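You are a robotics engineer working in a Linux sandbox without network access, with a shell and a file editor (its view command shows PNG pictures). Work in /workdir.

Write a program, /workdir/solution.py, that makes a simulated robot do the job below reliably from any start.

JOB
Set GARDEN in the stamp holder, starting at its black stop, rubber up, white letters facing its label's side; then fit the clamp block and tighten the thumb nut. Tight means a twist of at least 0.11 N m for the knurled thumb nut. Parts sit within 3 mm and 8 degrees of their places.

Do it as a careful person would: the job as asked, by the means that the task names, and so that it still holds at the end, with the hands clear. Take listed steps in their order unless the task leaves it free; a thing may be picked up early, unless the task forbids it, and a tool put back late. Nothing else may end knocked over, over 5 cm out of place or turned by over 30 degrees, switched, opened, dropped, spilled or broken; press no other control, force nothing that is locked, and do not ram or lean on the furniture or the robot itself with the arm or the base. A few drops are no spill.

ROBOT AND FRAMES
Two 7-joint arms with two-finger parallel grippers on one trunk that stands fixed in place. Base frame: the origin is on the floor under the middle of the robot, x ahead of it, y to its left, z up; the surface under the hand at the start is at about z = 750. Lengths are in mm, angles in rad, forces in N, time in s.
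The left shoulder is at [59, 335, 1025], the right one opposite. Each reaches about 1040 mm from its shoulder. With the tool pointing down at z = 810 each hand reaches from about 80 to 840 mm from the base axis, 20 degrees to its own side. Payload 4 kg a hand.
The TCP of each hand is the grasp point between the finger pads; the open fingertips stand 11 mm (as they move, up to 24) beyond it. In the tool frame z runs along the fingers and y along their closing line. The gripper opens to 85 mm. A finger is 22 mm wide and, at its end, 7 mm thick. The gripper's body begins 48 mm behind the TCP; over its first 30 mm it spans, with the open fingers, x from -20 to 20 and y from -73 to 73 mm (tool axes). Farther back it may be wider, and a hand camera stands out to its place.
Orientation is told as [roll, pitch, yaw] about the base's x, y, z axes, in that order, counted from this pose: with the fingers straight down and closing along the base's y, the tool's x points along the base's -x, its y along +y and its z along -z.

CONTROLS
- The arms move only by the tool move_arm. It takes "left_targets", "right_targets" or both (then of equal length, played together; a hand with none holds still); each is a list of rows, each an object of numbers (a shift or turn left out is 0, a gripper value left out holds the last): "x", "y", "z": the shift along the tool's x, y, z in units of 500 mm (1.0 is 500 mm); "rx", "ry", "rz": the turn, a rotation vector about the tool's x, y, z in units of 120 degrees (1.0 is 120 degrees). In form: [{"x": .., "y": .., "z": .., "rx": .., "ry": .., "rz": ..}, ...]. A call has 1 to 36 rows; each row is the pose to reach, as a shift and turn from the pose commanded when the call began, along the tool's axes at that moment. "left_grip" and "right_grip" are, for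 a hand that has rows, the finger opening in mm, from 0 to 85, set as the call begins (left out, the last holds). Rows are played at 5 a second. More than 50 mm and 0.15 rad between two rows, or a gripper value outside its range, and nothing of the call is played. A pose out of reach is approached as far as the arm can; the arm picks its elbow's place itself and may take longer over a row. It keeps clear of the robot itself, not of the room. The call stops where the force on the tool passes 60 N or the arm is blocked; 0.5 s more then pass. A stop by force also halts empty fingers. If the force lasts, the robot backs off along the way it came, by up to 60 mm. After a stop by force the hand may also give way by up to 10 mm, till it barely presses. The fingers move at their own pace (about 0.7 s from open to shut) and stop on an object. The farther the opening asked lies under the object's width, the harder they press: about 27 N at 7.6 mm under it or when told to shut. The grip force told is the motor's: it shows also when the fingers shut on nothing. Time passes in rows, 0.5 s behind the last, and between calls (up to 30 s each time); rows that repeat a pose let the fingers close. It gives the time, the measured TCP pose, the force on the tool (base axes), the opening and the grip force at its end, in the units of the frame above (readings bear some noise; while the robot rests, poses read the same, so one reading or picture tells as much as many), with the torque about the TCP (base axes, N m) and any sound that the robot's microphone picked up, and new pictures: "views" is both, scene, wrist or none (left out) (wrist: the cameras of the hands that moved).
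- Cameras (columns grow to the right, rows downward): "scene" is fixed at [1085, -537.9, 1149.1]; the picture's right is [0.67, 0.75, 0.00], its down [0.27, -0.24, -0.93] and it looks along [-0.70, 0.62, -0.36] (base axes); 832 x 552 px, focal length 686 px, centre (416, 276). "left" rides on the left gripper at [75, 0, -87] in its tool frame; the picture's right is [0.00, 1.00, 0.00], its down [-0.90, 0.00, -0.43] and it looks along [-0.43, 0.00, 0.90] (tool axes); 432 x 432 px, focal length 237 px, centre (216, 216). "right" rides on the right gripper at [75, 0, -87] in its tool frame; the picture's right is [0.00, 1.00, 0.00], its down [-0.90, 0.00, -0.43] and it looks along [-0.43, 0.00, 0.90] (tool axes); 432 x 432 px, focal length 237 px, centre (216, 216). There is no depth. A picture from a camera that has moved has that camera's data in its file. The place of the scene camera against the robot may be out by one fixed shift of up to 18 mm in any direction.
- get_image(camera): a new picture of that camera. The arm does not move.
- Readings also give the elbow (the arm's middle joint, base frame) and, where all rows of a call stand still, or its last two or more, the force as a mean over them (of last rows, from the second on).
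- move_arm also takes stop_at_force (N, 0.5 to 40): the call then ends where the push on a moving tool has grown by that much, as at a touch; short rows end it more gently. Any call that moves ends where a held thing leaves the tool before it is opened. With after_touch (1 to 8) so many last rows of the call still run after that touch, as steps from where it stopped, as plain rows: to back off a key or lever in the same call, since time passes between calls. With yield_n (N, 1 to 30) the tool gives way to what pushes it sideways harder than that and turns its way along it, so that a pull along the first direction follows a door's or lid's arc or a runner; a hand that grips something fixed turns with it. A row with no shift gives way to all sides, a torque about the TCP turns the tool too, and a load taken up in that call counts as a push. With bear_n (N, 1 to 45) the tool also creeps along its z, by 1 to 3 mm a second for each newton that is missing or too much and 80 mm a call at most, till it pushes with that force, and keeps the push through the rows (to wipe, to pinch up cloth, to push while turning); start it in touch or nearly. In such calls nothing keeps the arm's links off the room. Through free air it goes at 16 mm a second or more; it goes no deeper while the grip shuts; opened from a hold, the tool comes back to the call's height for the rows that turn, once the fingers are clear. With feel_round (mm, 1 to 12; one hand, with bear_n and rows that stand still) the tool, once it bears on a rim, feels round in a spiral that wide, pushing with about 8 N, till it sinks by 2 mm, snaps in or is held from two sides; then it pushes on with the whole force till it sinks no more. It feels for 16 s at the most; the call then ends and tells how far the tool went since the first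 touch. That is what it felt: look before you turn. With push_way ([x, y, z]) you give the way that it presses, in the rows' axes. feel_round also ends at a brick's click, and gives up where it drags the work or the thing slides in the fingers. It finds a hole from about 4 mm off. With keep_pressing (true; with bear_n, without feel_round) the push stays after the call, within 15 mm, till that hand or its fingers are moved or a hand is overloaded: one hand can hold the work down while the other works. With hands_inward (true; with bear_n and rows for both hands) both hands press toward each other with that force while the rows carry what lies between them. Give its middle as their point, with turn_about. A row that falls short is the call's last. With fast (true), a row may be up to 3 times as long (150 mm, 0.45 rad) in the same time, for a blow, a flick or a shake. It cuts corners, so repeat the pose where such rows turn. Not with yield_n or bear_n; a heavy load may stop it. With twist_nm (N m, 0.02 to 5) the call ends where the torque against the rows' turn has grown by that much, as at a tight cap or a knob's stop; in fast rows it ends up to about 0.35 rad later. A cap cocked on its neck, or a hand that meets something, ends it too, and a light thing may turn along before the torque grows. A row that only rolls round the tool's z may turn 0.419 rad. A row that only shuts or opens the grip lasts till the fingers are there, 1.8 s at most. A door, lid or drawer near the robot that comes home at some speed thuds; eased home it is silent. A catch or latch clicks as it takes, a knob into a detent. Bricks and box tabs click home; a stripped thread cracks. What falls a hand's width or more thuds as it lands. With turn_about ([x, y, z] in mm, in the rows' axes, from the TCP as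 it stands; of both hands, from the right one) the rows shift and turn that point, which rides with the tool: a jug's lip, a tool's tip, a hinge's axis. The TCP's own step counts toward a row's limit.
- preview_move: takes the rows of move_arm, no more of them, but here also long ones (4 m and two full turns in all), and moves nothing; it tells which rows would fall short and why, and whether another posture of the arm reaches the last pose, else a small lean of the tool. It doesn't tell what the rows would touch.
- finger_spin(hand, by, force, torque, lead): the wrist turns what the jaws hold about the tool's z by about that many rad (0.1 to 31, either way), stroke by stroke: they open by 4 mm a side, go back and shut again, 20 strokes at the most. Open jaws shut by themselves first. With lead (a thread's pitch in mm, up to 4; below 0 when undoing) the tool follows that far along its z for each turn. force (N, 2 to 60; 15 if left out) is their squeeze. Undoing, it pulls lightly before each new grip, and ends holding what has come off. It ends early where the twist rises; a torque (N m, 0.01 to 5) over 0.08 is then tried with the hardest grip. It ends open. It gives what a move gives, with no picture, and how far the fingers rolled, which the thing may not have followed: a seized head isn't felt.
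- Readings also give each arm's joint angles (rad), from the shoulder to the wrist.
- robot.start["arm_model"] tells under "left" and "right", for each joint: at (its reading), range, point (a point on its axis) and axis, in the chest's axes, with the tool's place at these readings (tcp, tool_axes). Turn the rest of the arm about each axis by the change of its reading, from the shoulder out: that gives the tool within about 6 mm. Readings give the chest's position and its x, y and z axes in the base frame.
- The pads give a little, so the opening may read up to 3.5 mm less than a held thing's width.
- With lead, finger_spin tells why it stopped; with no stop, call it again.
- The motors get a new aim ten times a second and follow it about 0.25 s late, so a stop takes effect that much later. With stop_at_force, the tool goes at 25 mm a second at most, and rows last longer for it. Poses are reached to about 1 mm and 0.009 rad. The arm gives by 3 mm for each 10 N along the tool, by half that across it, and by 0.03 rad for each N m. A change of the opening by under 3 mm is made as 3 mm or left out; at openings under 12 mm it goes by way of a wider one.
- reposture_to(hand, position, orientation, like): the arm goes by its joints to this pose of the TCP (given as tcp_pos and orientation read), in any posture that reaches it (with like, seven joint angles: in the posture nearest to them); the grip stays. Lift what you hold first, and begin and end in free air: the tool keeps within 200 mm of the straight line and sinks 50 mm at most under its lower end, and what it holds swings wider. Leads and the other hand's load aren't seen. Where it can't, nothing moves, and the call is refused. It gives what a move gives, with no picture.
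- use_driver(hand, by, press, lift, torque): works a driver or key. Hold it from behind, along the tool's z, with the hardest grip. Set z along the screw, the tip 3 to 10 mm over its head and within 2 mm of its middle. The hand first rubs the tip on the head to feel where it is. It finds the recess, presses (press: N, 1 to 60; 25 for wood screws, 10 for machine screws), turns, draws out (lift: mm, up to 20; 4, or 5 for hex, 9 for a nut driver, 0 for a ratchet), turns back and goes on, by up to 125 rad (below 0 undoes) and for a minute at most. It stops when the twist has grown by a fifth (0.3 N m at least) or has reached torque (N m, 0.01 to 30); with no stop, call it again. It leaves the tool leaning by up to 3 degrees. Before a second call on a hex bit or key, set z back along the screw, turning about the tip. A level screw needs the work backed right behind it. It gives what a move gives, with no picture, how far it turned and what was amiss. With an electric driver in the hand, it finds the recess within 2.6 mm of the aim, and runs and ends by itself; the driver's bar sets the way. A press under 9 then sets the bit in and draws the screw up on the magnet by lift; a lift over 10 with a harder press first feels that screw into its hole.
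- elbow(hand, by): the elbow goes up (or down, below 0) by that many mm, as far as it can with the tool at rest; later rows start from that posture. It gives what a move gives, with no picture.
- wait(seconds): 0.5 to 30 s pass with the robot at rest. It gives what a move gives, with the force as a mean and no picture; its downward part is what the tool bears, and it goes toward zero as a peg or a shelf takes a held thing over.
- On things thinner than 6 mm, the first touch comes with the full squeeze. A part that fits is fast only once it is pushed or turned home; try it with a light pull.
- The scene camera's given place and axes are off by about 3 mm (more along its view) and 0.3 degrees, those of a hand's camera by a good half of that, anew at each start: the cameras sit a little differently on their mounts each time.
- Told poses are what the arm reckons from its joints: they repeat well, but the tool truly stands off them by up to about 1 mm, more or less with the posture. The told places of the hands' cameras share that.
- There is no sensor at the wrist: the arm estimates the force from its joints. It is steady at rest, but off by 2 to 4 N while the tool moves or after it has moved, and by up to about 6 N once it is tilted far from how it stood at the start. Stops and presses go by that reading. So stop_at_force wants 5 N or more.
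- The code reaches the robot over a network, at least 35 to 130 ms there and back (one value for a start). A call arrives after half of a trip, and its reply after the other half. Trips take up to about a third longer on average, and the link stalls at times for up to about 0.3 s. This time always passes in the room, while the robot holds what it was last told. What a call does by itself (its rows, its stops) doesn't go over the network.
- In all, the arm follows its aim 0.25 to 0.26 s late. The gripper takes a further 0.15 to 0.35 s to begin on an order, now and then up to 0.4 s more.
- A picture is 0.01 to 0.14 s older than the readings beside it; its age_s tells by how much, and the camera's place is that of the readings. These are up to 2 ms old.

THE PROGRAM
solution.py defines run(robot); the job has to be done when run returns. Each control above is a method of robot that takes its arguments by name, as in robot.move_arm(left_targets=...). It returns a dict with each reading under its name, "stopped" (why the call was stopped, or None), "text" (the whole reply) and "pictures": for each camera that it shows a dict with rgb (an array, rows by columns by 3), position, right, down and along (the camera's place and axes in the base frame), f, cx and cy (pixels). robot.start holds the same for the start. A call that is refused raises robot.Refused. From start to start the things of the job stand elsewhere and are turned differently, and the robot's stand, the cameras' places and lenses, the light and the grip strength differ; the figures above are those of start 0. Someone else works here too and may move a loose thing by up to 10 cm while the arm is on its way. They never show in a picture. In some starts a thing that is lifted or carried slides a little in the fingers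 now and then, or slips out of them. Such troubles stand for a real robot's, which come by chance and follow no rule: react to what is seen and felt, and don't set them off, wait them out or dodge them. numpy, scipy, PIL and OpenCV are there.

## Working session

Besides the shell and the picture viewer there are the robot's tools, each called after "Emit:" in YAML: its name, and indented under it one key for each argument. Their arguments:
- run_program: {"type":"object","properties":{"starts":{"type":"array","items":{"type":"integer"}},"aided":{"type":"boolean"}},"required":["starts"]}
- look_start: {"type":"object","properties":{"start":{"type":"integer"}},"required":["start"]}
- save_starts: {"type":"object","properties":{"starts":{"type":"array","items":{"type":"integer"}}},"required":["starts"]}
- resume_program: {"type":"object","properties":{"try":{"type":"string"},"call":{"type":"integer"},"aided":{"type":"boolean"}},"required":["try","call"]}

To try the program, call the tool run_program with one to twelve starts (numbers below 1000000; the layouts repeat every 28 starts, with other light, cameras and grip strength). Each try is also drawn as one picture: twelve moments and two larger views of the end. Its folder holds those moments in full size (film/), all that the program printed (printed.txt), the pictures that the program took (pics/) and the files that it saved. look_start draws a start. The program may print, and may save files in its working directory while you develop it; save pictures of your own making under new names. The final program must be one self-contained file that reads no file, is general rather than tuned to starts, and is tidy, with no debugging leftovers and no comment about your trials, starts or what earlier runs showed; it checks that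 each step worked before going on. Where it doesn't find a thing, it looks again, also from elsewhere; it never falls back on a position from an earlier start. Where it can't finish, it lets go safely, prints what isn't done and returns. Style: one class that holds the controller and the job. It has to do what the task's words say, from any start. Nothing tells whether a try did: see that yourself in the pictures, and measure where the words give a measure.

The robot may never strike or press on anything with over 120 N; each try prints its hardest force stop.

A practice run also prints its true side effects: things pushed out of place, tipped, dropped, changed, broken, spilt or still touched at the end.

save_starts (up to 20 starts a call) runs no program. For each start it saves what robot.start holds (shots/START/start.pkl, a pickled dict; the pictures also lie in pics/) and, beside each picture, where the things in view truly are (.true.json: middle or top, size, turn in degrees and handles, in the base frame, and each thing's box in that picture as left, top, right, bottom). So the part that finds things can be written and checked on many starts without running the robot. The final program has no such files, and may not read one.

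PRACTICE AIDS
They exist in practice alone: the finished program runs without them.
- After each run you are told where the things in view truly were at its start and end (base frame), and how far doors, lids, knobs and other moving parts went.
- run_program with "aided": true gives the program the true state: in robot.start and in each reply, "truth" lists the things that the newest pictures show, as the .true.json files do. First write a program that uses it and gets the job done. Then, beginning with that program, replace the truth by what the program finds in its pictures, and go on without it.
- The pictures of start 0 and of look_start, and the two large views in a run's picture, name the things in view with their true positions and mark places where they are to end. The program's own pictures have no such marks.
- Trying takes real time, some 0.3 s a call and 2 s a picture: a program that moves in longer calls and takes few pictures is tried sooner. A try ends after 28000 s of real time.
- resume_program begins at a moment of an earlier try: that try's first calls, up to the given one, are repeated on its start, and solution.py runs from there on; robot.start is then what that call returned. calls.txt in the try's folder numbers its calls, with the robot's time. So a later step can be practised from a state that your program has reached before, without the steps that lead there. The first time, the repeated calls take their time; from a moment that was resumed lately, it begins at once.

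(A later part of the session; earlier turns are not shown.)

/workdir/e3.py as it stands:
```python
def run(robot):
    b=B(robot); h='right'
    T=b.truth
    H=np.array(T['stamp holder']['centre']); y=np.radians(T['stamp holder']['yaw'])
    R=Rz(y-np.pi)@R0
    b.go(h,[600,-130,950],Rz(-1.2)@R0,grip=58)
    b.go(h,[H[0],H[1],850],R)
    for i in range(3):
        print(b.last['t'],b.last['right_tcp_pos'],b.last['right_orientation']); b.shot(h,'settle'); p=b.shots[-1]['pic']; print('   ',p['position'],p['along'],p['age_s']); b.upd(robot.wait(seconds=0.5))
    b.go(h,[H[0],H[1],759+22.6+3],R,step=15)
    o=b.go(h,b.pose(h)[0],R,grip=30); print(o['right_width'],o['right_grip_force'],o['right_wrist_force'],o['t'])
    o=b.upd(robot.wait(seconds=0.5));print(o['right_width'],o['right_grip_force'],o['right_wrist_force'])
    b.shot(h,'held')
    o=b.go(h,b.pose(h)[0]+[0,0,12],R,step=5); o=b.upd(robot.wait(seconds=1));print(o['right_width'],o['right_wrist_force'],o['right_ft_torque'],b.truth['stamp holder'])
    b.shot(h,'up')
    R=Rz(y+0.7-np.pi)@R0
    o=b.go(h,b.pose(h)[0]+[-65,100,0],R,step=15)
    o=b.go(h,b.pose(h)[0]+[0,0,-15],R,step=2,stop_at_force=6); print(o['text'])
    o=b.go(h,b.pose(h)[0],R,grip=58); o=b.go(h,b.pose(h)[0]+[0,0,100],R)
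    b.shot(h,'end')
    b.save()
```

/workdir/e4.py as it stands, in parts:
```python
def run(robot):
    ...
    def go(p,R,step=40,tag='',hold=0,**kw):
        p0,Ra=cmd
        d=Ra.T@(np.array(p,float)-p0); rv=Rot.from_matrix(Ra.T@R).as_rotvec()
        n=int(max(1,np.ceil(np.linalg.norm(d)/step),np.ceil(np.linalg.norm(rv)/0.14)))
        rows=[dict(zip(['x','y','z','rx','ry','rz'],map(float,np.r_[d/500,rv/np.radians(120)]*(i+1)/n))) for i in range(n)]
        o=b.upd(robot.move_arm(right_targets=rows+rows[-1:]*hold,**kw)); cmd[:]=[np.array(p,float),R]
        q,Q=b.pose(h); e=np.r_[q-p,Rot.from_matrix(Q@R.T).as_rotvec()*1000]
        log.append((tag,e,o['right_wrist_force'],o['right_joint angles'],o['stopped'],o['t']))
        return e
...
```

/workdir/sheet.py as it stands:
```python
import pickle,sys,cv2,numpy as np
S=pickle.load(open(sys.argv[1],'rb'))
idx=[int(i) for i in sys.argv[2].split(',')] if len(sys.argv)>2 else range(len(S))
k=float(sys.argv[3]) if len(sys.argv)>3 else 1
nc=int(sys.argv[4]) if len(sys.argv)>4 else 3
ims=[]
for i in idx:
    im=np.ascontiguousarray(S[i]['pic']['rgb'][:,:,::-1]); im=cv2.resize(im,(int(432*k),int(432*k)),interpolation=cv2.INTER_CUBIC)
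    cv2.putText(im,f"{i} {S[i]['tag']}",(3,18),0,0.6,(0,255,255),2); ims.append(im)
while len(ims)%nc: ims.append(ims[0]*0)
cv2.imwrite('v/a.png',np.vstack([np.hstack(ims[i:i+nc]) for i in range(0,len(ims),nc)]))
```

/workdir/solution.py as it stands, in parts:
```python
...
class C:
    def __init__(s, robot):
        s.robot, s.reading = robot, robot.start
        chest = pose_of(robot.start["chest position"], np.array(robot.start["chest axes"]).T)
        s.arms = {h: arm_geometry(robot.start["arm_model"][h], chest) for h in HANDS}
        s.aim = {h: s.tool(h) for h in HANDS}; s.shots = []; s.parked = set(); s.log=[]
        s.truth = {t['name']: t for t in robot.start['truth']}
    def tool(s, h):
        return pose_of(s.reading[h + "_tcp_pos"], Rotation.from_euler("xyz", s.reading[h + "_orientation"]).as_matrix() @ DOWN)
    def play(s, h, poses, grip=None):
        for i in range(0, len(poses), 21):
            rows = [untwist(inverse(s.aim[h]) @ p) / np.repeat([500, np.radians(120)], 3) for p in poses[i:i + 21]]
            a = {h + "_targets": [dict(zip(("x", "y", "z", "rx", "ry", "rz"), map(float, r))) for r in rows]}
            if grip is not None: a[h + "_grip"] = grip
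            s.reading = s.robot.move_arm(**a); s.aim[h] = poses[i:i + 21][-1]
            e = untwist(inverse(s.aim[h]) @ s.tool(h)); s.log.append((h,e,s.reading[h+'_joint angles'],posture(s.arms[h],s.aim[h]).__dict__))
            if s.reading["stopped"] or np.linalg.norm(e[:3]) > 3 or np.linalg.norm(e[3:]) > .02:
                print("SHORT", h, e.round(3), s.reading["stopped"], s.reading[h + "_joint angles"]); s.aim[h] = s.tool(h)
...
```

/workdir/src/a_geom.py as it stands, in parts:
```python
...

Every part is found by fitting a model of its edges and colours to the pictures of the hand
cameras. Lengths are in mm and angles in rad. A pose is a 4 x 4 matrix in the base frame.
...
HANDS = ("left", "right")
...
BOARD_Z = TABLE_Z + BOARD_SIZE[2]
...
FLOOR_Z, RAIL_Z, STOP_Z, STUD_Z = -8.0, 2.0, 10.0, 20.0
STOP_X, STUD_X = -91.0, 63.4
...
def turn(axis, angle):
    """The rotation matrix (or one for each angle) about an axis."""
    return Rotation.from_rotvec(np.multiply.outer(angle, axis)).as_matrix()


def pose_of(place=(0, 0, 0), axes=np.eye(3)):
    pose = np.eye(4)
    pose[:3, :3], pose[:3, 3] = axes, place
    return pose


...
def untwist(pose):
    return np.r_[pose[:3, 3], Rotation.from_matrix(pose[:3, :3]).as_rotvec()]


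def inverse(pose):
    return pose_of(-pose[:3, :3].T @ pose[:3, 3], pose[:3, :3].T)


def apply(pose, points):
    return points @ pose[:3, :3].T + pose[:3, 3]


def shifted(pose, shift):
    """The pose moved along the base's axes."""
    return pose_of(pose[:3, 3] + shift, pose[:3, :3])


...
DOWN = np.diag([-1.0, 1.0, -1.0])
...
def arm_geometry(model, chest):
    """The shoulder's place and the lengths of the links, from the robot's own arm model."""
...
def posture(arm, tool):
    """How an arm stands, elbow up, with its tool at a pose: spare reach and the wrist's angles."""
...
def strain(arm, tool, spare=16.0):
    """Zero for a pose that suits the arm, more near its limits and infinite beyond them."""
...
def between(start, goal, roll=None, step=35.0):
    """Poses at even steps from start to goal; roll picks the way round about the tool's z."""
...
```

View /workdir/v/a.png

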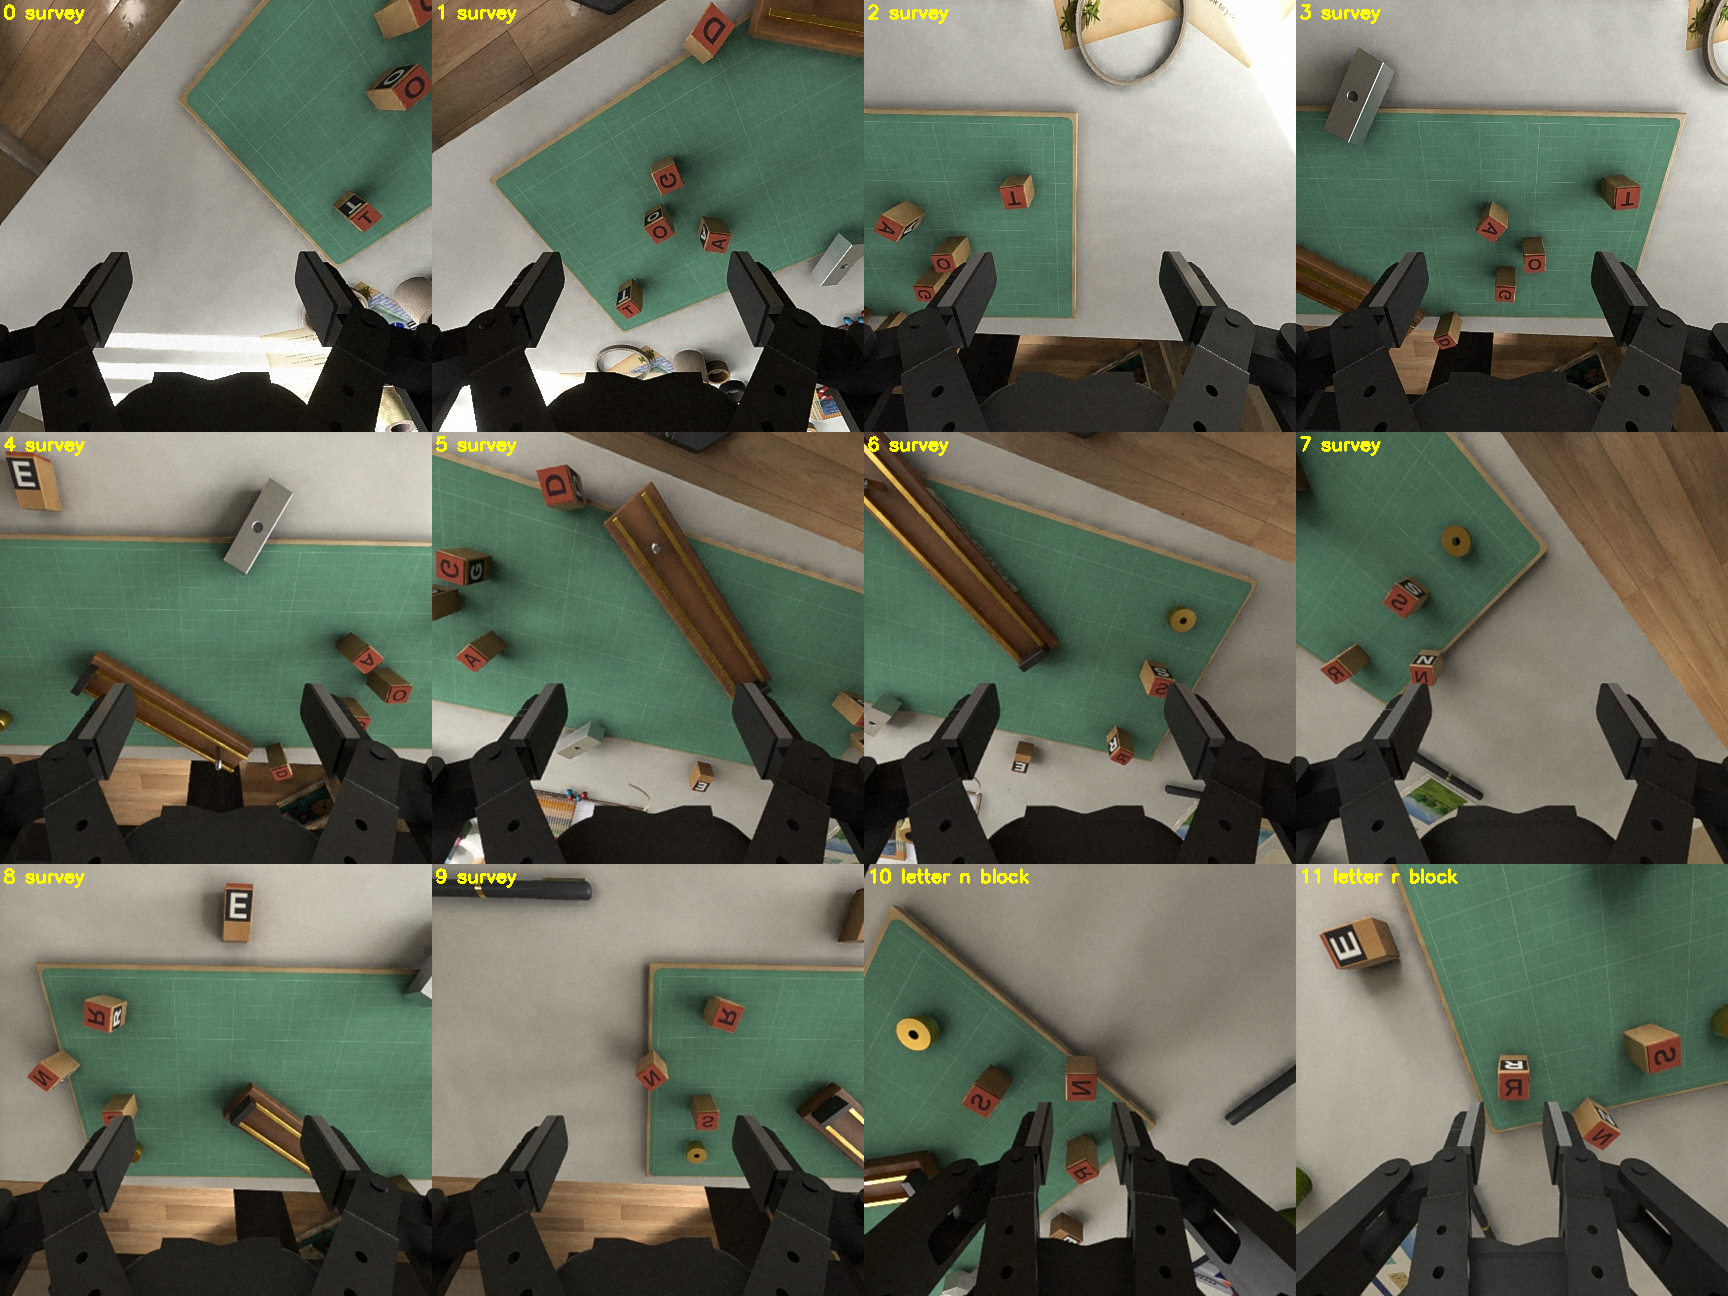

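```bash
cd /workdir && cat > core_exp.py <<'E'
import pickle
SAFE_Z = BOARD_Z + 55.0
class C:
    def __init__(s, robot):
        s.robot, s.reading = robot, robot.start
        chest = pose_of(robot.start["chest position"], np.array(robot.start["chest axes"]).T)
        s.arms = {h: arm_geometry(robot.start["arm_model"][h], chest) for h in HANDS} if 'arm_model' in robot.start else pickle.load(open('/workdir/arms.pkl','rb'))
        s.aim = {h: s.tool(h) for h in HANDS}; s.shots = []; s.parked = set(); s.log=[]
        s.truth = {t['name']: t for t in robot.start.get('truth',[])}
    def tool(s, h):
        return pose_of(s.reading[h + "_tcp_pos"], Rotation.from_euler("xyz", s.reading[h + "_orientation"]).as_matrix() @ DOWN)
    def say(s,h,tag):
        r=s.reading
        print(tag, r['t'], r[h+'_tcp_pos'], r[h+'_orientation'], 'F',r[h+'_wrist_force'],'T',r[h+'_ft_torque'],'w',r[h+'_width'],r[h+'_grip_force'],r['stopped'])
    def play(s, h, poses, grip=None, **kw):
        for i in range(0, len(poses), 30):
            rows = [untwist(inverse(s.aim[h]) @ p) / np.repeat([500, np.radians(120)], 3) for p in poses[i:i + 30]]
            a = {h + "_targets": [dict(zip(("x", "y", "z", "rx", "ry", "rz"), map(float, r))) for r in rows]}
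            if grip is not None: a[h + "_grip"] = grip
            s.reading = s.robot.move_arm(**a,**kw); s.aim[h] = poses[i:i + 30][-1]
            e = untwist(inverse(s.aim[h]) @ s.tool(h))
            if s.reading["stopped"] or 'bear_n' in kw or np.linalg.norm(e[:3]) > 3 or np.linalg.norm(e[3:]) > .02:
                s.aim[h] = s.tool(h)
    def travel(s, h, goal, grip=None):
        arm = s.arms[h]
        roll = posture(arm, goal).roll - arm.roll_sign * s.reading[h + "_joint angles"][6]
        s.play(h, between(s.aim[h], goal, roll), grip); s.parked.discard(h)
    def use(s, h):
        o = HANDS[h == "left"]; side = 1 if o == "left" else -1
        if o not in s.parked:
            s.travel(o, pose_of((360, side * 540, 1000), turn(Z, side * 2.4) @ DOWN)); s.parked.add(o)
    def shot(s,h,tag):
        o = s.robot.get_image(camera=h)
        for t in o.get('truth',[]): s.truth[t['name']] = t
        s.shots.append(dict(tag=tag, cam=h, pic=o['pictures'][h], tool=s.tool(h), width=s.reading[h + '_width'], truth=dict(s.truth)))
    def line(s,h,goal,step=35,**kw):
        s.play(h,between(s.aim[h],goal,None,step),**kw)
    def grip(s,h,w):
        s.play(h,[s.aim[h]],w)
    def best(s,h,p,yaw,n=2):
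        return min((pose_of(p,turn(Z,yaw+k*2*np.pi/n)@DOWN) for k in range(n)),key=lambda q:strain(s.arms[h],q)+.1*abs(posture(s.arms[h],q).roll))
E
cat > e5.py <<'E'
def run(robot):
    c=C(robot);h='right';c.use(h)
    H=pose_of((679,-134,779),turn(Z,np.radians(38)))
    g=c.best(h,(541,-184,776-6+24.3),np.radians(-33))
    c.travel(h,shifted(g,Z*50),34);c.shot(h,'over clamp');c.line(h,g,15);c.grip(h,0);c.say(h,'clamp held')
    c.line(h,shifted(g,Z*50));c.shot(h,'clamp held')
    p=apply(H,np.array([STUD_X,0,STUD_Z+17-6+24.3]))
    q=c.best(h,p,np.radians(38))
    c.travel(h,shifted(q,Z*25));c.shot(h,'clamp over');c.line(h,shifted(q,Z*4));c.shot(h,'clamp near');c.say(h,'near')
    c.line(h,shifted(q,-Z*32),2,stop_at_force=6);c.say(h,'down');print(c.reading['text']);print('depth',q[2,3]-c.tool(h)[2,3]);c.shot(h,'clamp down')
    if q[2,3]-c.tool(h)[2,3]<24:
        c.play(h,[c.aim[h]]*3,bear_n=10,feel_round=3);print(c.reading['text']);print('depth',q[2,3]-c.tool(h)[2,3]);c.shot(h,'clamp felt')
    c.grip(h,30);c.line(h,shifted(q,Z*30));c.shot(h,'clamp left')
    g=c.best(h,(688,-273,772-9+24.3),np.radians(38),4)
    c.travel(h,shifted(g,Z*50),36);c.shot(h,'over nut');c.line(h,g,15);c.grip(h,0);c.say(h,'nut held')
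    c.line(h,shifted(g,Z*60));c.shot(h,'nut held')
    p=apply(H,np.array([STUD_X,0,STUD_Z+13-9+24.3]))
    q=c.best(h,p,np.radians(38),4)
    c.travel(h,shifted(q,Z*25));c.shot(h,'nut over');c.line(h,shifted(q,Z*4));c.shot(h,'nut near');c.say(h,'near')
    c.line(h,shifted(q,-Z*12),1,stop_at_force=6);c.say(h,'down');print(c.reading['text']);print('depth',q[2,3]-c.tool(h)[2,3]);c.shot(h,'nut down')
    for i in range(3):
        c.reading=robot.finger_spin(hand=h,by=12,force=15,torque=0.2,lead=1.0);print(c.reading['text']);c.aim[h]=c.tool(h);print('depth',q[2,3]-c.tool(h)[2,3]);c.shot(h,'spun')
        print([c.truth[k] for k in('knurled thumb nut','stamp holder','clamp block')])
    c.line(h,shifted(c.aim[h],Z*50));c.shot(h,'end')
    pickle.dump(c.shots, open('shots.pkl', 'wb'))
E
cat src/a_geom.py core_exp.py e5.py > solution.py
```

```text
(no output)
```

Emit:
run_program:
  starts: [0]
  aided: true

```text
start 0: the program ran to its end; ended at 93 s after 38 calls; force stops 0; side effects: none; picture: runs/010_start0/film.png
truly, at the start (base frame, mm): stamp holder middle [679.0, -134.0, 779.0], turned 38.0 degrees; letter g block middle [693.0, 43.0, 775.0], turned -22.0 degrees; letter a block middle [608.0, 256.0, 766.0], turned 118.0 degrees; letter r block middle [528.0, -82.0, 775.0], turned 137.0 degrees; letter d block middle [483.0, -125.0, 775.0], turned 22.0 degrees; letter e block middle [671.0, 215.0, 775.0], turned 66.0 degrees; letter n block middle [568.0, 92.0, 775.0], turned -73.0 degrees; clamp block middle [541.0, -184.0, 767.0], turned -33.0 degrees; knurled thumb nut middle [688.0, -273.0, 765.0], turned -167.0 degrees; letter o block middle [578.0, -239.0, 775.0], turned -86.0 degrees; letter s block middle [577.0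, 166.0, 775.0], turned -86.0 degrees; letter t block middle [643.0, -309.0, 775.0], turned -83.0 degrees; green craft board middle [587.0, -69.0, 754.0], turned -90.0 degrees
truly, at the end (base frame, mm): stamp holder middle [680.0, -141.0, 779.0], turned 43.0 degrees; letter g block middle [693.0, 43.0, 775.0], turned -22.0 degrees; letter a block middle [608.0, 256.0, 766.0], turned 118.0 degrees; letter r block middle [528.0, -82.0, 775.0], turned 137.0 degrees; letter d block middle [483.0, -124.0, 775.0], turned 22.0 degrees; letter e block middle [671.0, 215.0, 775.0], turned 66.0 degrees; letter n block middle [568.0, 92.0, 775.0], turned -73.0 degrees; clamp block middle [725.0, -97.0, 781.0], turned 43.0 degrees; knurled thumb nut middle [759.0, -113.0, 760.0], turned 171.0 degrees; bead page marker middle [843.0, -88.0, 755.0], turned to 0.4 degrees (shut -100.0, open 100.0); bead page marker middle [842.0, -71.0, 755.0], turned to 0.4 degrees (shut -100.0, open 100.0); curl of backing paper middle [816.0, 12.0, 753.0], its own corners [[845.0, 22.0, 750.0], [797.0, -15.0, 750.0], [797.0, -15.0, 756.0], [845.0, 22.0, 756.0]], 77% lying open; green craft board middle [587.0, -69.0, 754.0], turned -90.0 degrees; torn length of washi tape middle [924.0, -44.0, 767.0], its own corners [[931.0, -14.0, 755.0], [948.0, -35.0, 755.0], [948.0, -35.0, 778.0], [931.0, -14.0, 778.0]], 19% lying open; letter o block middle [578.0, -239.0, 775.0], turned -86.0 degrees; vintage label tape roll middle [926.0, -42.0, 767.0], turned -88.0 degrees
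truly, parts that move: bead page marker turns from -100 (shut) to 100 (open) degrees: 0.4 at the start, 0.4 to 0.4 on the way, 0.4 at the end; bead page marker turns from -100 (shut) to 100 (open) degrees: 0.4 at the start, 0.4 to 0.4 on the way, 0.4 at the end
.3]
left_mean force: [0.01, -0.51, -0.29]
left_ft_torque: [0.0, 0.06, 0.05]
left_width: 85.1
left_grip_force: 0.0
left_joint angles: [-0.935, 0.215, -0.387, 1.791, 0.086, 1.155, 1.26]
left_elbow: [107.0, 403.9, 1435.9]
right_tcp_pos: [729.0, -97.9, 828.6]
right_orientation: [-0.005, -0.009, -2.314]
right_wrist_force: [0.6, -0.7, 1.9]
right_mean force: [0.63, -0.67, 1.83]
right_ft_torque: [0.14, 0.13, 0.13]
right_width: 0.0
right_grip_force: 21.8
right_joint angles: [0.291, 1.25, -0.236, 0.401, 0.223, 1.511, 0.445]
right_elbow: [444.2, -221.0, 1159.1]
chest position: [0.1, 0.0, 1024.8]
chest axes: [[1.0, 0.0, 0.0], [0.0, 1.0, 0.0], [0.0, 0.0, 1.0]]
fingers rolled: 0.0
strokes: 0
stopped: the jaws are shut, and hold nothing
depth -1.3000000000000682
[{'name': 'knurled thumb nut', 'centre': [759.0, -113.0, 760.0], 'size': [22.0, 22.0, 13.0], 'yaw': 171.0, 'tilt': 90, 'foot_top_z': [746.0, 775.0]}, {'name': 'stamp holder', 'centre': [680.0, -141.0, 779.0], 'size': [200.0, 44.0, 40.0], 'yaw': 43.0, 'tilt': 0, 'foot_top_z': [759.0, 799.0]}, {'name': 'clamp block', 'centre': [725.0, -97.0, 781.0], 'size': [64.0, 20.0, 17.0], 'yaw': 43.0, 'tilt': 0, 'foot_top_z': [773.0, 790.0]}]
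t: 92.0
left_tcp_pos: [359.8, 540.3, 1000.1]
left_orientation: [0.002, 0.002, 2.403]
left_wrist_force: [0.0, -0.5, -0.3]
left_mean force: [0.01, -0.51, -0.28]
left_ft_torque: [0.01, 0.05, 0.05]
left_width: 85.1
left_grip_force: 0.1
left_joint angles: [-0.935, 0.215, -0.387, 1.791, 0.086, 1.155, 1.26]
left_elbow: [107.0, 403.9, 1435.9]
right_tcp_pos: [729.0, -97.9, 828.6]
right_orientation: [-0.005, -0.009, -2.314]
right_wrist_force: [0.7, -0.7, 1.8]
right_mean force: [0.67, -0.67, 1.85]
right_ft_torque: [0.14, 0.13, 0.13]
right_width: 0.0
right_grip_force: 21.8
right_joint angles: [0.291, 1.25, -0.236, 0.401, 0.223, 1.511, 0.445]
right_elbow: [444.2, -221.0, 1159.1]
chest position: [0.1, 0.0, 1024.8]
chest axes: [[1.0, 0.0, 0.0], [0.0, 1.0, 0.0], [0.0, 0.0, 1.0]]
fingers rolled: 0.0
strokes: 0
stopped: the jaws are shut, and hold nothing
depth -1.3000000000000682
[{'name': 'knurled thumb nut', 'centre': [759.0, -113.0, 760.0], 'size': [22.0, 22.0, 13.0], 'yaw': 171.0, 'tilt': 90, 'foot_top_z': [746.0, 775.0]}, {'name': 'stamp holder', 'centre': [680.0, -141.0, 779.0], 'size': [200.0, 44.0, 40.0], 'yaw': 43.0, 'tilt': 0, 'foot_top_z': [759.0, 799.0]}, {'name': 'clamp block', 'centre': [725.0, -97.0, 781.0], 'size': [64.0, 20.0, 17.0], 'yaw': 43.0, 'tilt': 0, 'foot_top_z': [773.0, 790.0]}]
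```

```bash
cd /workdir && grep -v -E '^(left_|chest|right_(elbow|joint|orient|wrist_f|grip))' runs/010_start0/printed.txt | cut -c1-420 | head -70; python sheet.py runs/010_start0/shots.pkl 0,1,2,3,4,5,6,7,8,9,10,11 1 4
```

```text
clamp held 12.9 [541.0, -184.2, 794.3] [0.002, -0.003, 2.562] F [-0.6, -0.9, -0.1] T [0.18, -0.14, 0.08] w 20.0 26.7 None
near 17.3 [728.9, -95.2, 838.5] [-0.002, 0.002, -2.477] F [1.1, -0.8, 2.2] T [0.05, 0.2, 0.14] w 20.0 26.9 None
down 21.1 [729.1, -94.6, 816.2] [-0.002, 0.0, -2.477] F [0.4, -0.4, 1.6] T [0.1, 0.06, 0.1] w 20.0 26.6 stopped in row 16 (right hand): the force on the tool changed by as much as was asked; the commanded pose now lies on the row's line, as far along as the tool got
t: 21.1
right_tcp_pos: [729.1, -94.6, 816.2]
right_ft_torque: [0.1, 0.06, 0.1]
right_width: 20.0
right joints allow a turn about the tool's z of: [3.316, -2.793]
stopped in row 16 (right hand): the force on the tool changed by as much as was asked; the commanded pose now lies on the row's line, as far along as the tool got
depth 18.09999999999991
t: 39.0
right_tcp_pos: [728.6, -99.7, 805.6]
right_mean force: [2.06, -1.03, 5.61]
right_ft_torque: [0.33, 0.33, 0.23]
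right_width: 20.0
right joints allow a turn about the tool's z of: [3.491, -2.793]
the right tool went since the first touch: [-0.3, -4.8, -2.5]
depth 28.699999999999932
nut held 46.5 [687.0, -273.7, 788.1] [0.002, -0.007, -2.48] F [-0.6, -0.9, -0.1] T [0.08, -0.03, 0.13] w 20.5 26.4 None
near 50.4 [728.4, -95.3, 832.1] [0.002, -0.007, -2.48] F [1.1, -1.8, -2.3] T [0.23, 0.2, 0.09] w 20.5 26.4 None
down 53.0 [729.2, -94.8, 828.3] [0.002, -0.007, -2.48] F [1.2, -1.0, -0.3] T [0.37, 0.32, 0.03] w 20.5 26.6 stopped in row 10 (right hand): the force on the tool changed by as much as was asked; the commanded pose now lies on the row's line, as far along as the tool got
t: 53.0
right_tcp_pos: [729.2, -94.8, 828.3]
right_ft_torque: [0.37, 0.32, 0.03]
right_width: 20.5
right joints allow a turn about the tool's z of: [3.316, -2.793]
stopped in row 10 (right hand): the force on the tool changed by as much as was asked; the commanded pose now lies on the row's line, as far along as the tool got
depth -1.0
t: 87.7
right_tcp_pos: [729.0, -98.0, 828.6]
right_mean force: [0.64, -0.7, 1.88]
right_ft_torque: [0.14, 0.12, 0.13]
right_width: 0.0
fingers rolled: 6.109
strokes: 3
stopped: the grip shut on nothing
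depth -1.3000000000000682
[{'name': 'knurled thumb nut', 'centre': [759.0, -113.0, 760.0], 'size': [22.0, 22.0, 13.0], 'yaw': 171.0, 'tilt': 90, 'foot_top_z': [746.0, 775.0]}, {'name': 'stamp holder', 'centre': [680.0, -141.0, 779.0], 'size': [200.0, 44.0, 40.0], 'yaw': 43.0, 'tilt': 0, 'foot_top_z': [759.0, 799.0]}, {'name': 'clamp block', 'centre': [725.0, -97.0, 781.0], 'size': [64.0, 20.0, 17.0], 'yaw': 43.0, 'tilt': 0, 'foot_top_z': [773
t: 89.8
right_tcp_pos: [729.0, -97.9, 828.6]
right_mean force: [0.63, -0.67, 1.83]
right_ft_torque: [0.14, 0.13, 0.13]
right_width: 0.0
fingers rolled: 0.0
strokes: 0
stopped: the jaws are shut, and hold nothing
depth -1.3000000000000682
[{'name': 'knurled thumb nut', 'centre': [759.0, -113.0, 760.0], 'size': [22.0, 22.0, 13.0], 'yaw': 171.0, 'tilt': 90, 'foot_top_z': [746.0, 775.0]}, {'name': 'stamp holder', 'centre': [680.0, -141.0, 779.0], 'size': [200.0, 44.0, 40.0], 'yaw': 43.0, 'tilt': 0, 'foot_top_z': [759.0, 799.0]}, {'name': 'clamp block', 'centre': [725.0, -97.0, 781.0], 'size': [64.0, 20.0, 17.0], 'yaw': 43.0, 'tilt': 0, 'foot_top_z': [773
t: 92.0
right_tcp_pos: [729.0, -97.9, 828.6]
right_mean force: [0.67, -0.67, 1.85]
right_ft_torque: [0.14, 0.13, 0.13]
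right_width: 0.0
fingers rolled: 0.0
strokes: 0
stopped: the jaws are shut, and hold nothing
depth -1.3000000000000682
[{'name': 'knurled thumb nut', 'centre': [759.0, -113.0, 760.0], 'size': [22.0, 22.0, 13.0], 'yaw': 171.0, 'tilt': 90, 'foot_top_z': [746.0, 775.0]}, {'name': 'stamp holder', 'centre': [680.0, -141.0, 779.0], 'size': [200.0, 44.0, 40.0], 'yaw': 43.0, 'tilt': 0, 'foot_top_z': [759.0, 799.0]}, {'name': 'clamp block', 'centre': [725.0, -97.0, 781.0], 'size': [64.0, 20.0, 17.0], 'yaw': 43.0, 'tilt': 0, 'foot_top_z': [773
```

View /workdir/v/a.png

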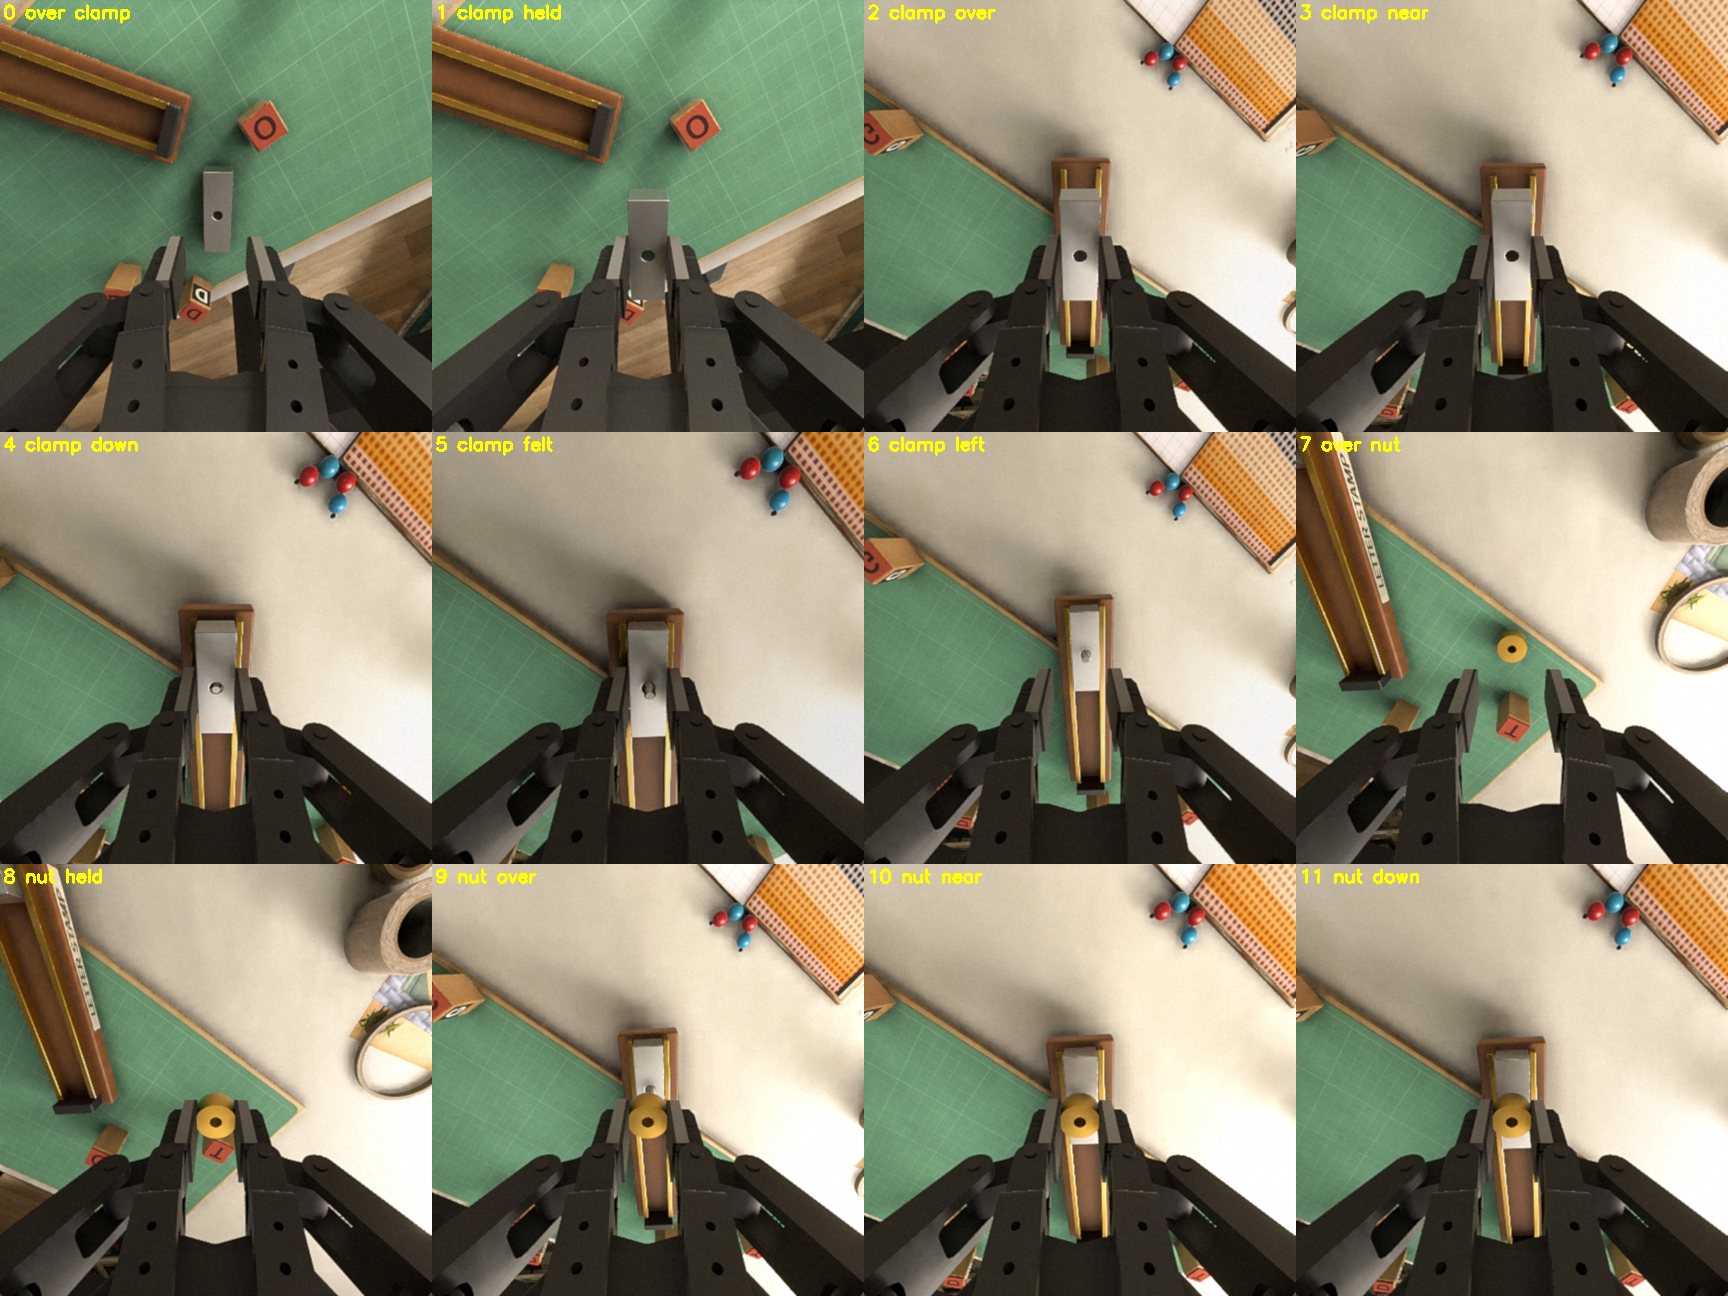

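```bash
cd /workdir && cat runs/010_start0/calls.txt | cut -c1-150 | sed -n 10,26p; python - <<'E'
exec(open('src/a_geom.py').read())
import pickle
d=pickle.load(open('shots/0/start.pkl','rb'))
chest = pose_of(d["chest position"], np.array(d["chest axes"]).T)
pickle.dump({h: arm_geometry(d["arm_model"][h], chest) for h in HANDS},open('arms.pkl','wb'))
E
```

```text
10 17.3 s move_arm
11 17.4 s get_image
12 21.1 s move_arm
13 21.2 s get_image
14 39.0 s move_arm
15 39.0 s get_image
16 40.6 s move_arm
17 41.6 s move_arm
18 41.6 s get_image
19 43.7 s move_arm
20 43.7 s get_image
21 45.1 s move_arm
22 46.5 s move_arm
23 47.4 s move_arm
24 47.5 s get_image
25 49.4 s move_arm
26 49.5 s get_image
```

```bash
cd /workdir && cat > e6.py <<'E'
def run(robot):
    c=C(robot);h='right'
    def txt(): print(' | '.join(l for l in c.reading['text'].split('\n') if not l.startswith(('left','chest','right_elb','right_joint'))))
    def tr(): print([(c.truth[k]['centre'],c.truth[k]['yaw'],c.truth[k]['foot_top_z']) for k in('knurled thumb nut','stamp holder','clamp block')])
    p=np.array([725.2,-97.4,779+STUD_Z+13-9+24.3])
    q=c.best(h,p,np.radians(38),4)
    c.travel(h,shifted(q,Z*25));c.line(h,shifted(q,Z*4));c.shot(h,'nut near');c.say(h,'near');tr()
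    c.line(h,shifted(q,-Z*12),1,stop_at_force=6);txt();print('depth',q[2,3]-c.tool(h)[2,3]);c.shot(h,'nut down');tr()
    for i in range(5):
        c.reading=robot.finger_spin(hand=h,by=12,force=15,torque=0.2,lead=1.0);txt();c.aim[h]=c.tool(h);print('depth',q[2,3]-c.tool(h)[2,3]);c.shot(h,'spun')
        tr()
    c.line(h,shifted(c.aim[h],Z*50));c.shot(h,'end')
    pickle.dump(c.shots, open('shots.pkl', 'wb'))
E
cat src/a_geom.py core_exp.py e6.py > solution.py
```

```text
(no output)
```

Emit:
resume_program:
  try: "runs/010_start0"
  call: 23
  aided: true

```text
start 0: the program ran to its end; ended at 271 s after 17 calls; force stops 0; side effects: journal was pushed out of place; washi end was pushed out of place; backing was pushed out of place; picture: runs/011_start0/film.png
truly, at the start (base frame, mm): stamp holder middle [679.0, -134.0, 779.0], turned 38.0 degrees; letter g block middle [693.0, 43.0, 775.0], turned -22.0 degrees; letter a block middle [608.0, 256.0, 766.0], turned 118.0 degrees; letter r block middle [528.0, -82.0, 775.0], turned 137.0 degrees; letter d block middle [483.0, -125.0, 775.0], turned 22.0 degrees; letter e block middle [671.0, 215.0, 775.0], turned 66.0 degrees; letter n block middle [568.0, 92.0, 775.0], turned -73.0 degrees; clamp block middle [541.0, -184.0, 767.0], turned -33.0 degrees; knurled thumb nut middle [688.0, -273.0, 765.0], turned -167.0 degrees; letter o block middle [578.0, -239.0, 775.0], turned -86.0 degrees; letter s block middle [577.0, 166.0, 775.0], turned -86.0 degrees; letter t block middle [643.0, -309.0, 775.0], turned -83.0 degrees; green craft board middle [587.0, -69.0, 754.0], turned -90.0 degrees
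truly, at the end (base frame, mm): stamp holder middle [740.0, -162.0, 774.0], turned 98.0 degrees; letter g block middle [723.0, -279.0, 760.0], turned -128.0 degrees; letter a block middle [608.0, 256.0, 766.0], turned 118.0 degrees; letter r block middle [528.0, -82.0, 775.0], turned 137.0 degrees; letter d block middle [483.0, -124.0, 775.0], turned 22.0 degrees; letter e block middle [671.0, 215.0, 775.0], turned 66.0 degrees; letter n block middle [568.0, 92.0, 775.0], turned -73.0 degrees; clamp block middle [731.0, -99.0, 777.0], turned 98.0 degrees; knurled thumb nut middle [735.0, -98.0, 791.0], turned 149.0 degrees; green craft board middle [587.0, -69.0, 754.0], turned -90.0 degrees; bead page marker middle [885.0, -180.0, 755.0], turned to 0.4 degrees (shut -100.0, open 100.0); curl of backing paper middle [743.0, -280.0, 753.0], its own corners [[728.0, -254.0, 751.0], [739.0, -304.0, 751.0], [740.0, -305.0, 757.0], [728.0, -254.0, 757.0]], 83% lying open; bead page marker middle [892.0, -191.0, 755.0], turned to 0.4 degrees (shut -100.0, open 100.0); letter o block middle [578.0, -239.0, 775.0], turned -86.0 degrees; letter t block middle [643.0, -309.0, 775.0], turned -83.0 degrees; wide script tape roll middle [825.0, -301.0, 770.0], turned -121.0 degrees
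truly, parts that move: bead page marker turns from -100 (shut) to 100 (open) degrees: 0.4 at the start, 0.4 to 0.4 on the way, 0.4 at the end; bead page marker turns from -100 (shut) to 100 (open) degrees: 0.4 at the start, 0.4 to 0.4 on the way, 0.4 at the end; bead page marker turns from -100 (shut) to 100 (open) degrees: 0.4 at the start, 0.4 to 0.4 on the way, 0.4 at the end; bead page marker turns from -100 (shut) to 100 (open) degrees: 0.4 at the start, 0.4 to 0.4 on the way, 0.4 at the end
got
depth -0.6000000000000227
[([727.0, -96.0, 805.0], -166.0, [798.0, 812.0]), ([679.0, -141.0, 779.0], 41.0, [758.0, 801.0]), ([726.0, -98.0, 781.0], 41.0, [772.0, 790.0])]
t: 101.0 | right_tcp_pos: [725.1, -97.7, 823.4] | right_orientation: [-0.011, -0.005, 1.227] | right_wrist_force: [0.5, -0.6, 0.6] | right_mean force: [0.53, -0.77, 0.49] | right_ft_torque: [0.13, 0.1, 0.07] | right_width: 31.5 | right_grip_force: 0.0 | fingers rolled: 12.008 | strokes: 5
depth 3.8999999999999773
[([726.0, -97.0, 801.0], -133.0, [794.0, 807.0]), ([676.0, -137.0, 779.0], 39.0, [759.0, 799.0]), ([725.0, -96.0, 781.0], 39.0, [773.0, 790.0])]
t: 157.4 | right_tcp_pos: [725.5, -97.5, 821.8] | right_orientation: [-0.019, 0.002, 1.792] | right_wrist_force: [-0.7, -0.7, 0.7] | right_mean force: [-0.53, -0.79, 0.68] | right_ft_torque: [0.13, -0.07, 0.07] | right_width: 31.5 | right_grip_force: 0.1 | fingers rolled: 12.008 | strokes: 5
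depth 5.5
[([726.0, -97.0, 799.0], -100.0, [792.0, 805.0]), ([673.0, -133.0, 779.0], 34.0, [759.0, 799.0]), ([726.0, -97.0, 781.0], 34.0, [773.0, 790.0])]
t: 214.7 | right_tcp_pos: [726.2, -97.7, 820.8] | right_orientation: [-0.026, 0.017, 2.356] | right_wrist_force: [1.1, -0.7, -1.1] | right_mean force: [0.96, -0.58, -1.15] | right_ft_torque: [0.12, 0.14, -0.04] | right_width: 31.5 | right_grip_force: 0.0 | fingers rolled: 12.008 | strokes: 5
depth 6.5
[([728.0, -97.0, 797.0], -68.0, [791.0, 804.0]), ([669.0, -123.0, 779.0], 24.0, [759.0, 799.0]), ([727.0, -97.0, 781.0], 24.0, [773.0, 790.0])]
t: 268.6 | right_tcp_pos: [725.1, -101.0, 824.8] | right_orientation: [-0.009, -0.028, 0.63] | right_wrist_force: [2.9, -1.6, 3.0] | right_mean force: [2.67, -1.77, 2.95] | right_ft_torque: [0.2, 0.29, 0.05] | right_width: 0.0 | right_grip_force: 17.4 | fingers rolled: 7.365 | strokes: 6 | stopped: the grip shut on nothing
depth 2.5
[([735.0, -98.0, 792.0], 149.0, [782.0, 801.0]), ([740.0, -162.0, 774.0], 98.0, [750.0, 799.0]), ([731.0, -99.0, 777.0], 98.0, [766.0, 788.0])]
t: 270.1 | right_tcp_pos: [725.1, -101.1, 824.9] | right_orientation: [-0.009, -0.028, 0.63] | right_wrist_force: [2.7, -1.9, 1.1] | right_mean force: [2.84, -1.73, 1.9] | right_ft_torque: [0.2, 0.31, 0.05] | right_width: 0.0 | right_grip_force: 21.4 | fingers rolled: 0.0 | strokes: 0 | stopped: the grip shut on nothing
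depth 2.3999999999999773
[([735.0, -98.0, 791.0], 149.0, [782.0, 801.0]), ([740.0, -162.0, 774.0], 98.0, [750.0, 799.0]), ([731.0, -99.0, 777.0], 98.0, [766.0, 788.0])]
```

```bash
cd /workdir && head -5 runs/011_start0/printed.txt | cut -c1-500; python sheet.py runs/011_start0/shots.pkl 0,1,2,3,4,5,6,7 1 4
```

```text
near 50.1 [726.2, -97.6, 831.8] [-0.005, 0.005, -2.48] F [0.6, -2.9, -2.4] T [0.5, 0.06, 0.02] w 20.5 27.3 None
[([726.0, -96.0, 809.0], -166.0, [802.0, 815.0]), ([678.0, -141.0, 779.0], 41.0, [759.0, 799.0]), ([726.0, -98.0, 781.0], 41.0, [773.0, 790.0])]
t: 52.7 | right_tcp_pos: [726.8, -97.2, 827.9] | right_orientation: [-0.005, 0.003, -2.48] | right_wrist_force: [2.6, -1.9, 1.2] | right_ft_torque: [0.24, 0.42, 0.06] | right_width: 20.5 | right_grip_force: 26.8 | right joints allow a turn about the tool's z of: [3.491, -2.967] | stopped in row 10 (right hand): the force on the tool changed by as much as was asked; the commanded pose now lies on the row's line, as far along as the tool got
depth -0.6000000000000227
[([727.0, -96.0, 805.0], -166.0, [798.0, 812.0]), ([679.0, -141.0, 779.0], 41.0, [758.0, 801.0]), ([726.0, -98.0, 781.0], 41.0, [772.0, 790.0])]
```

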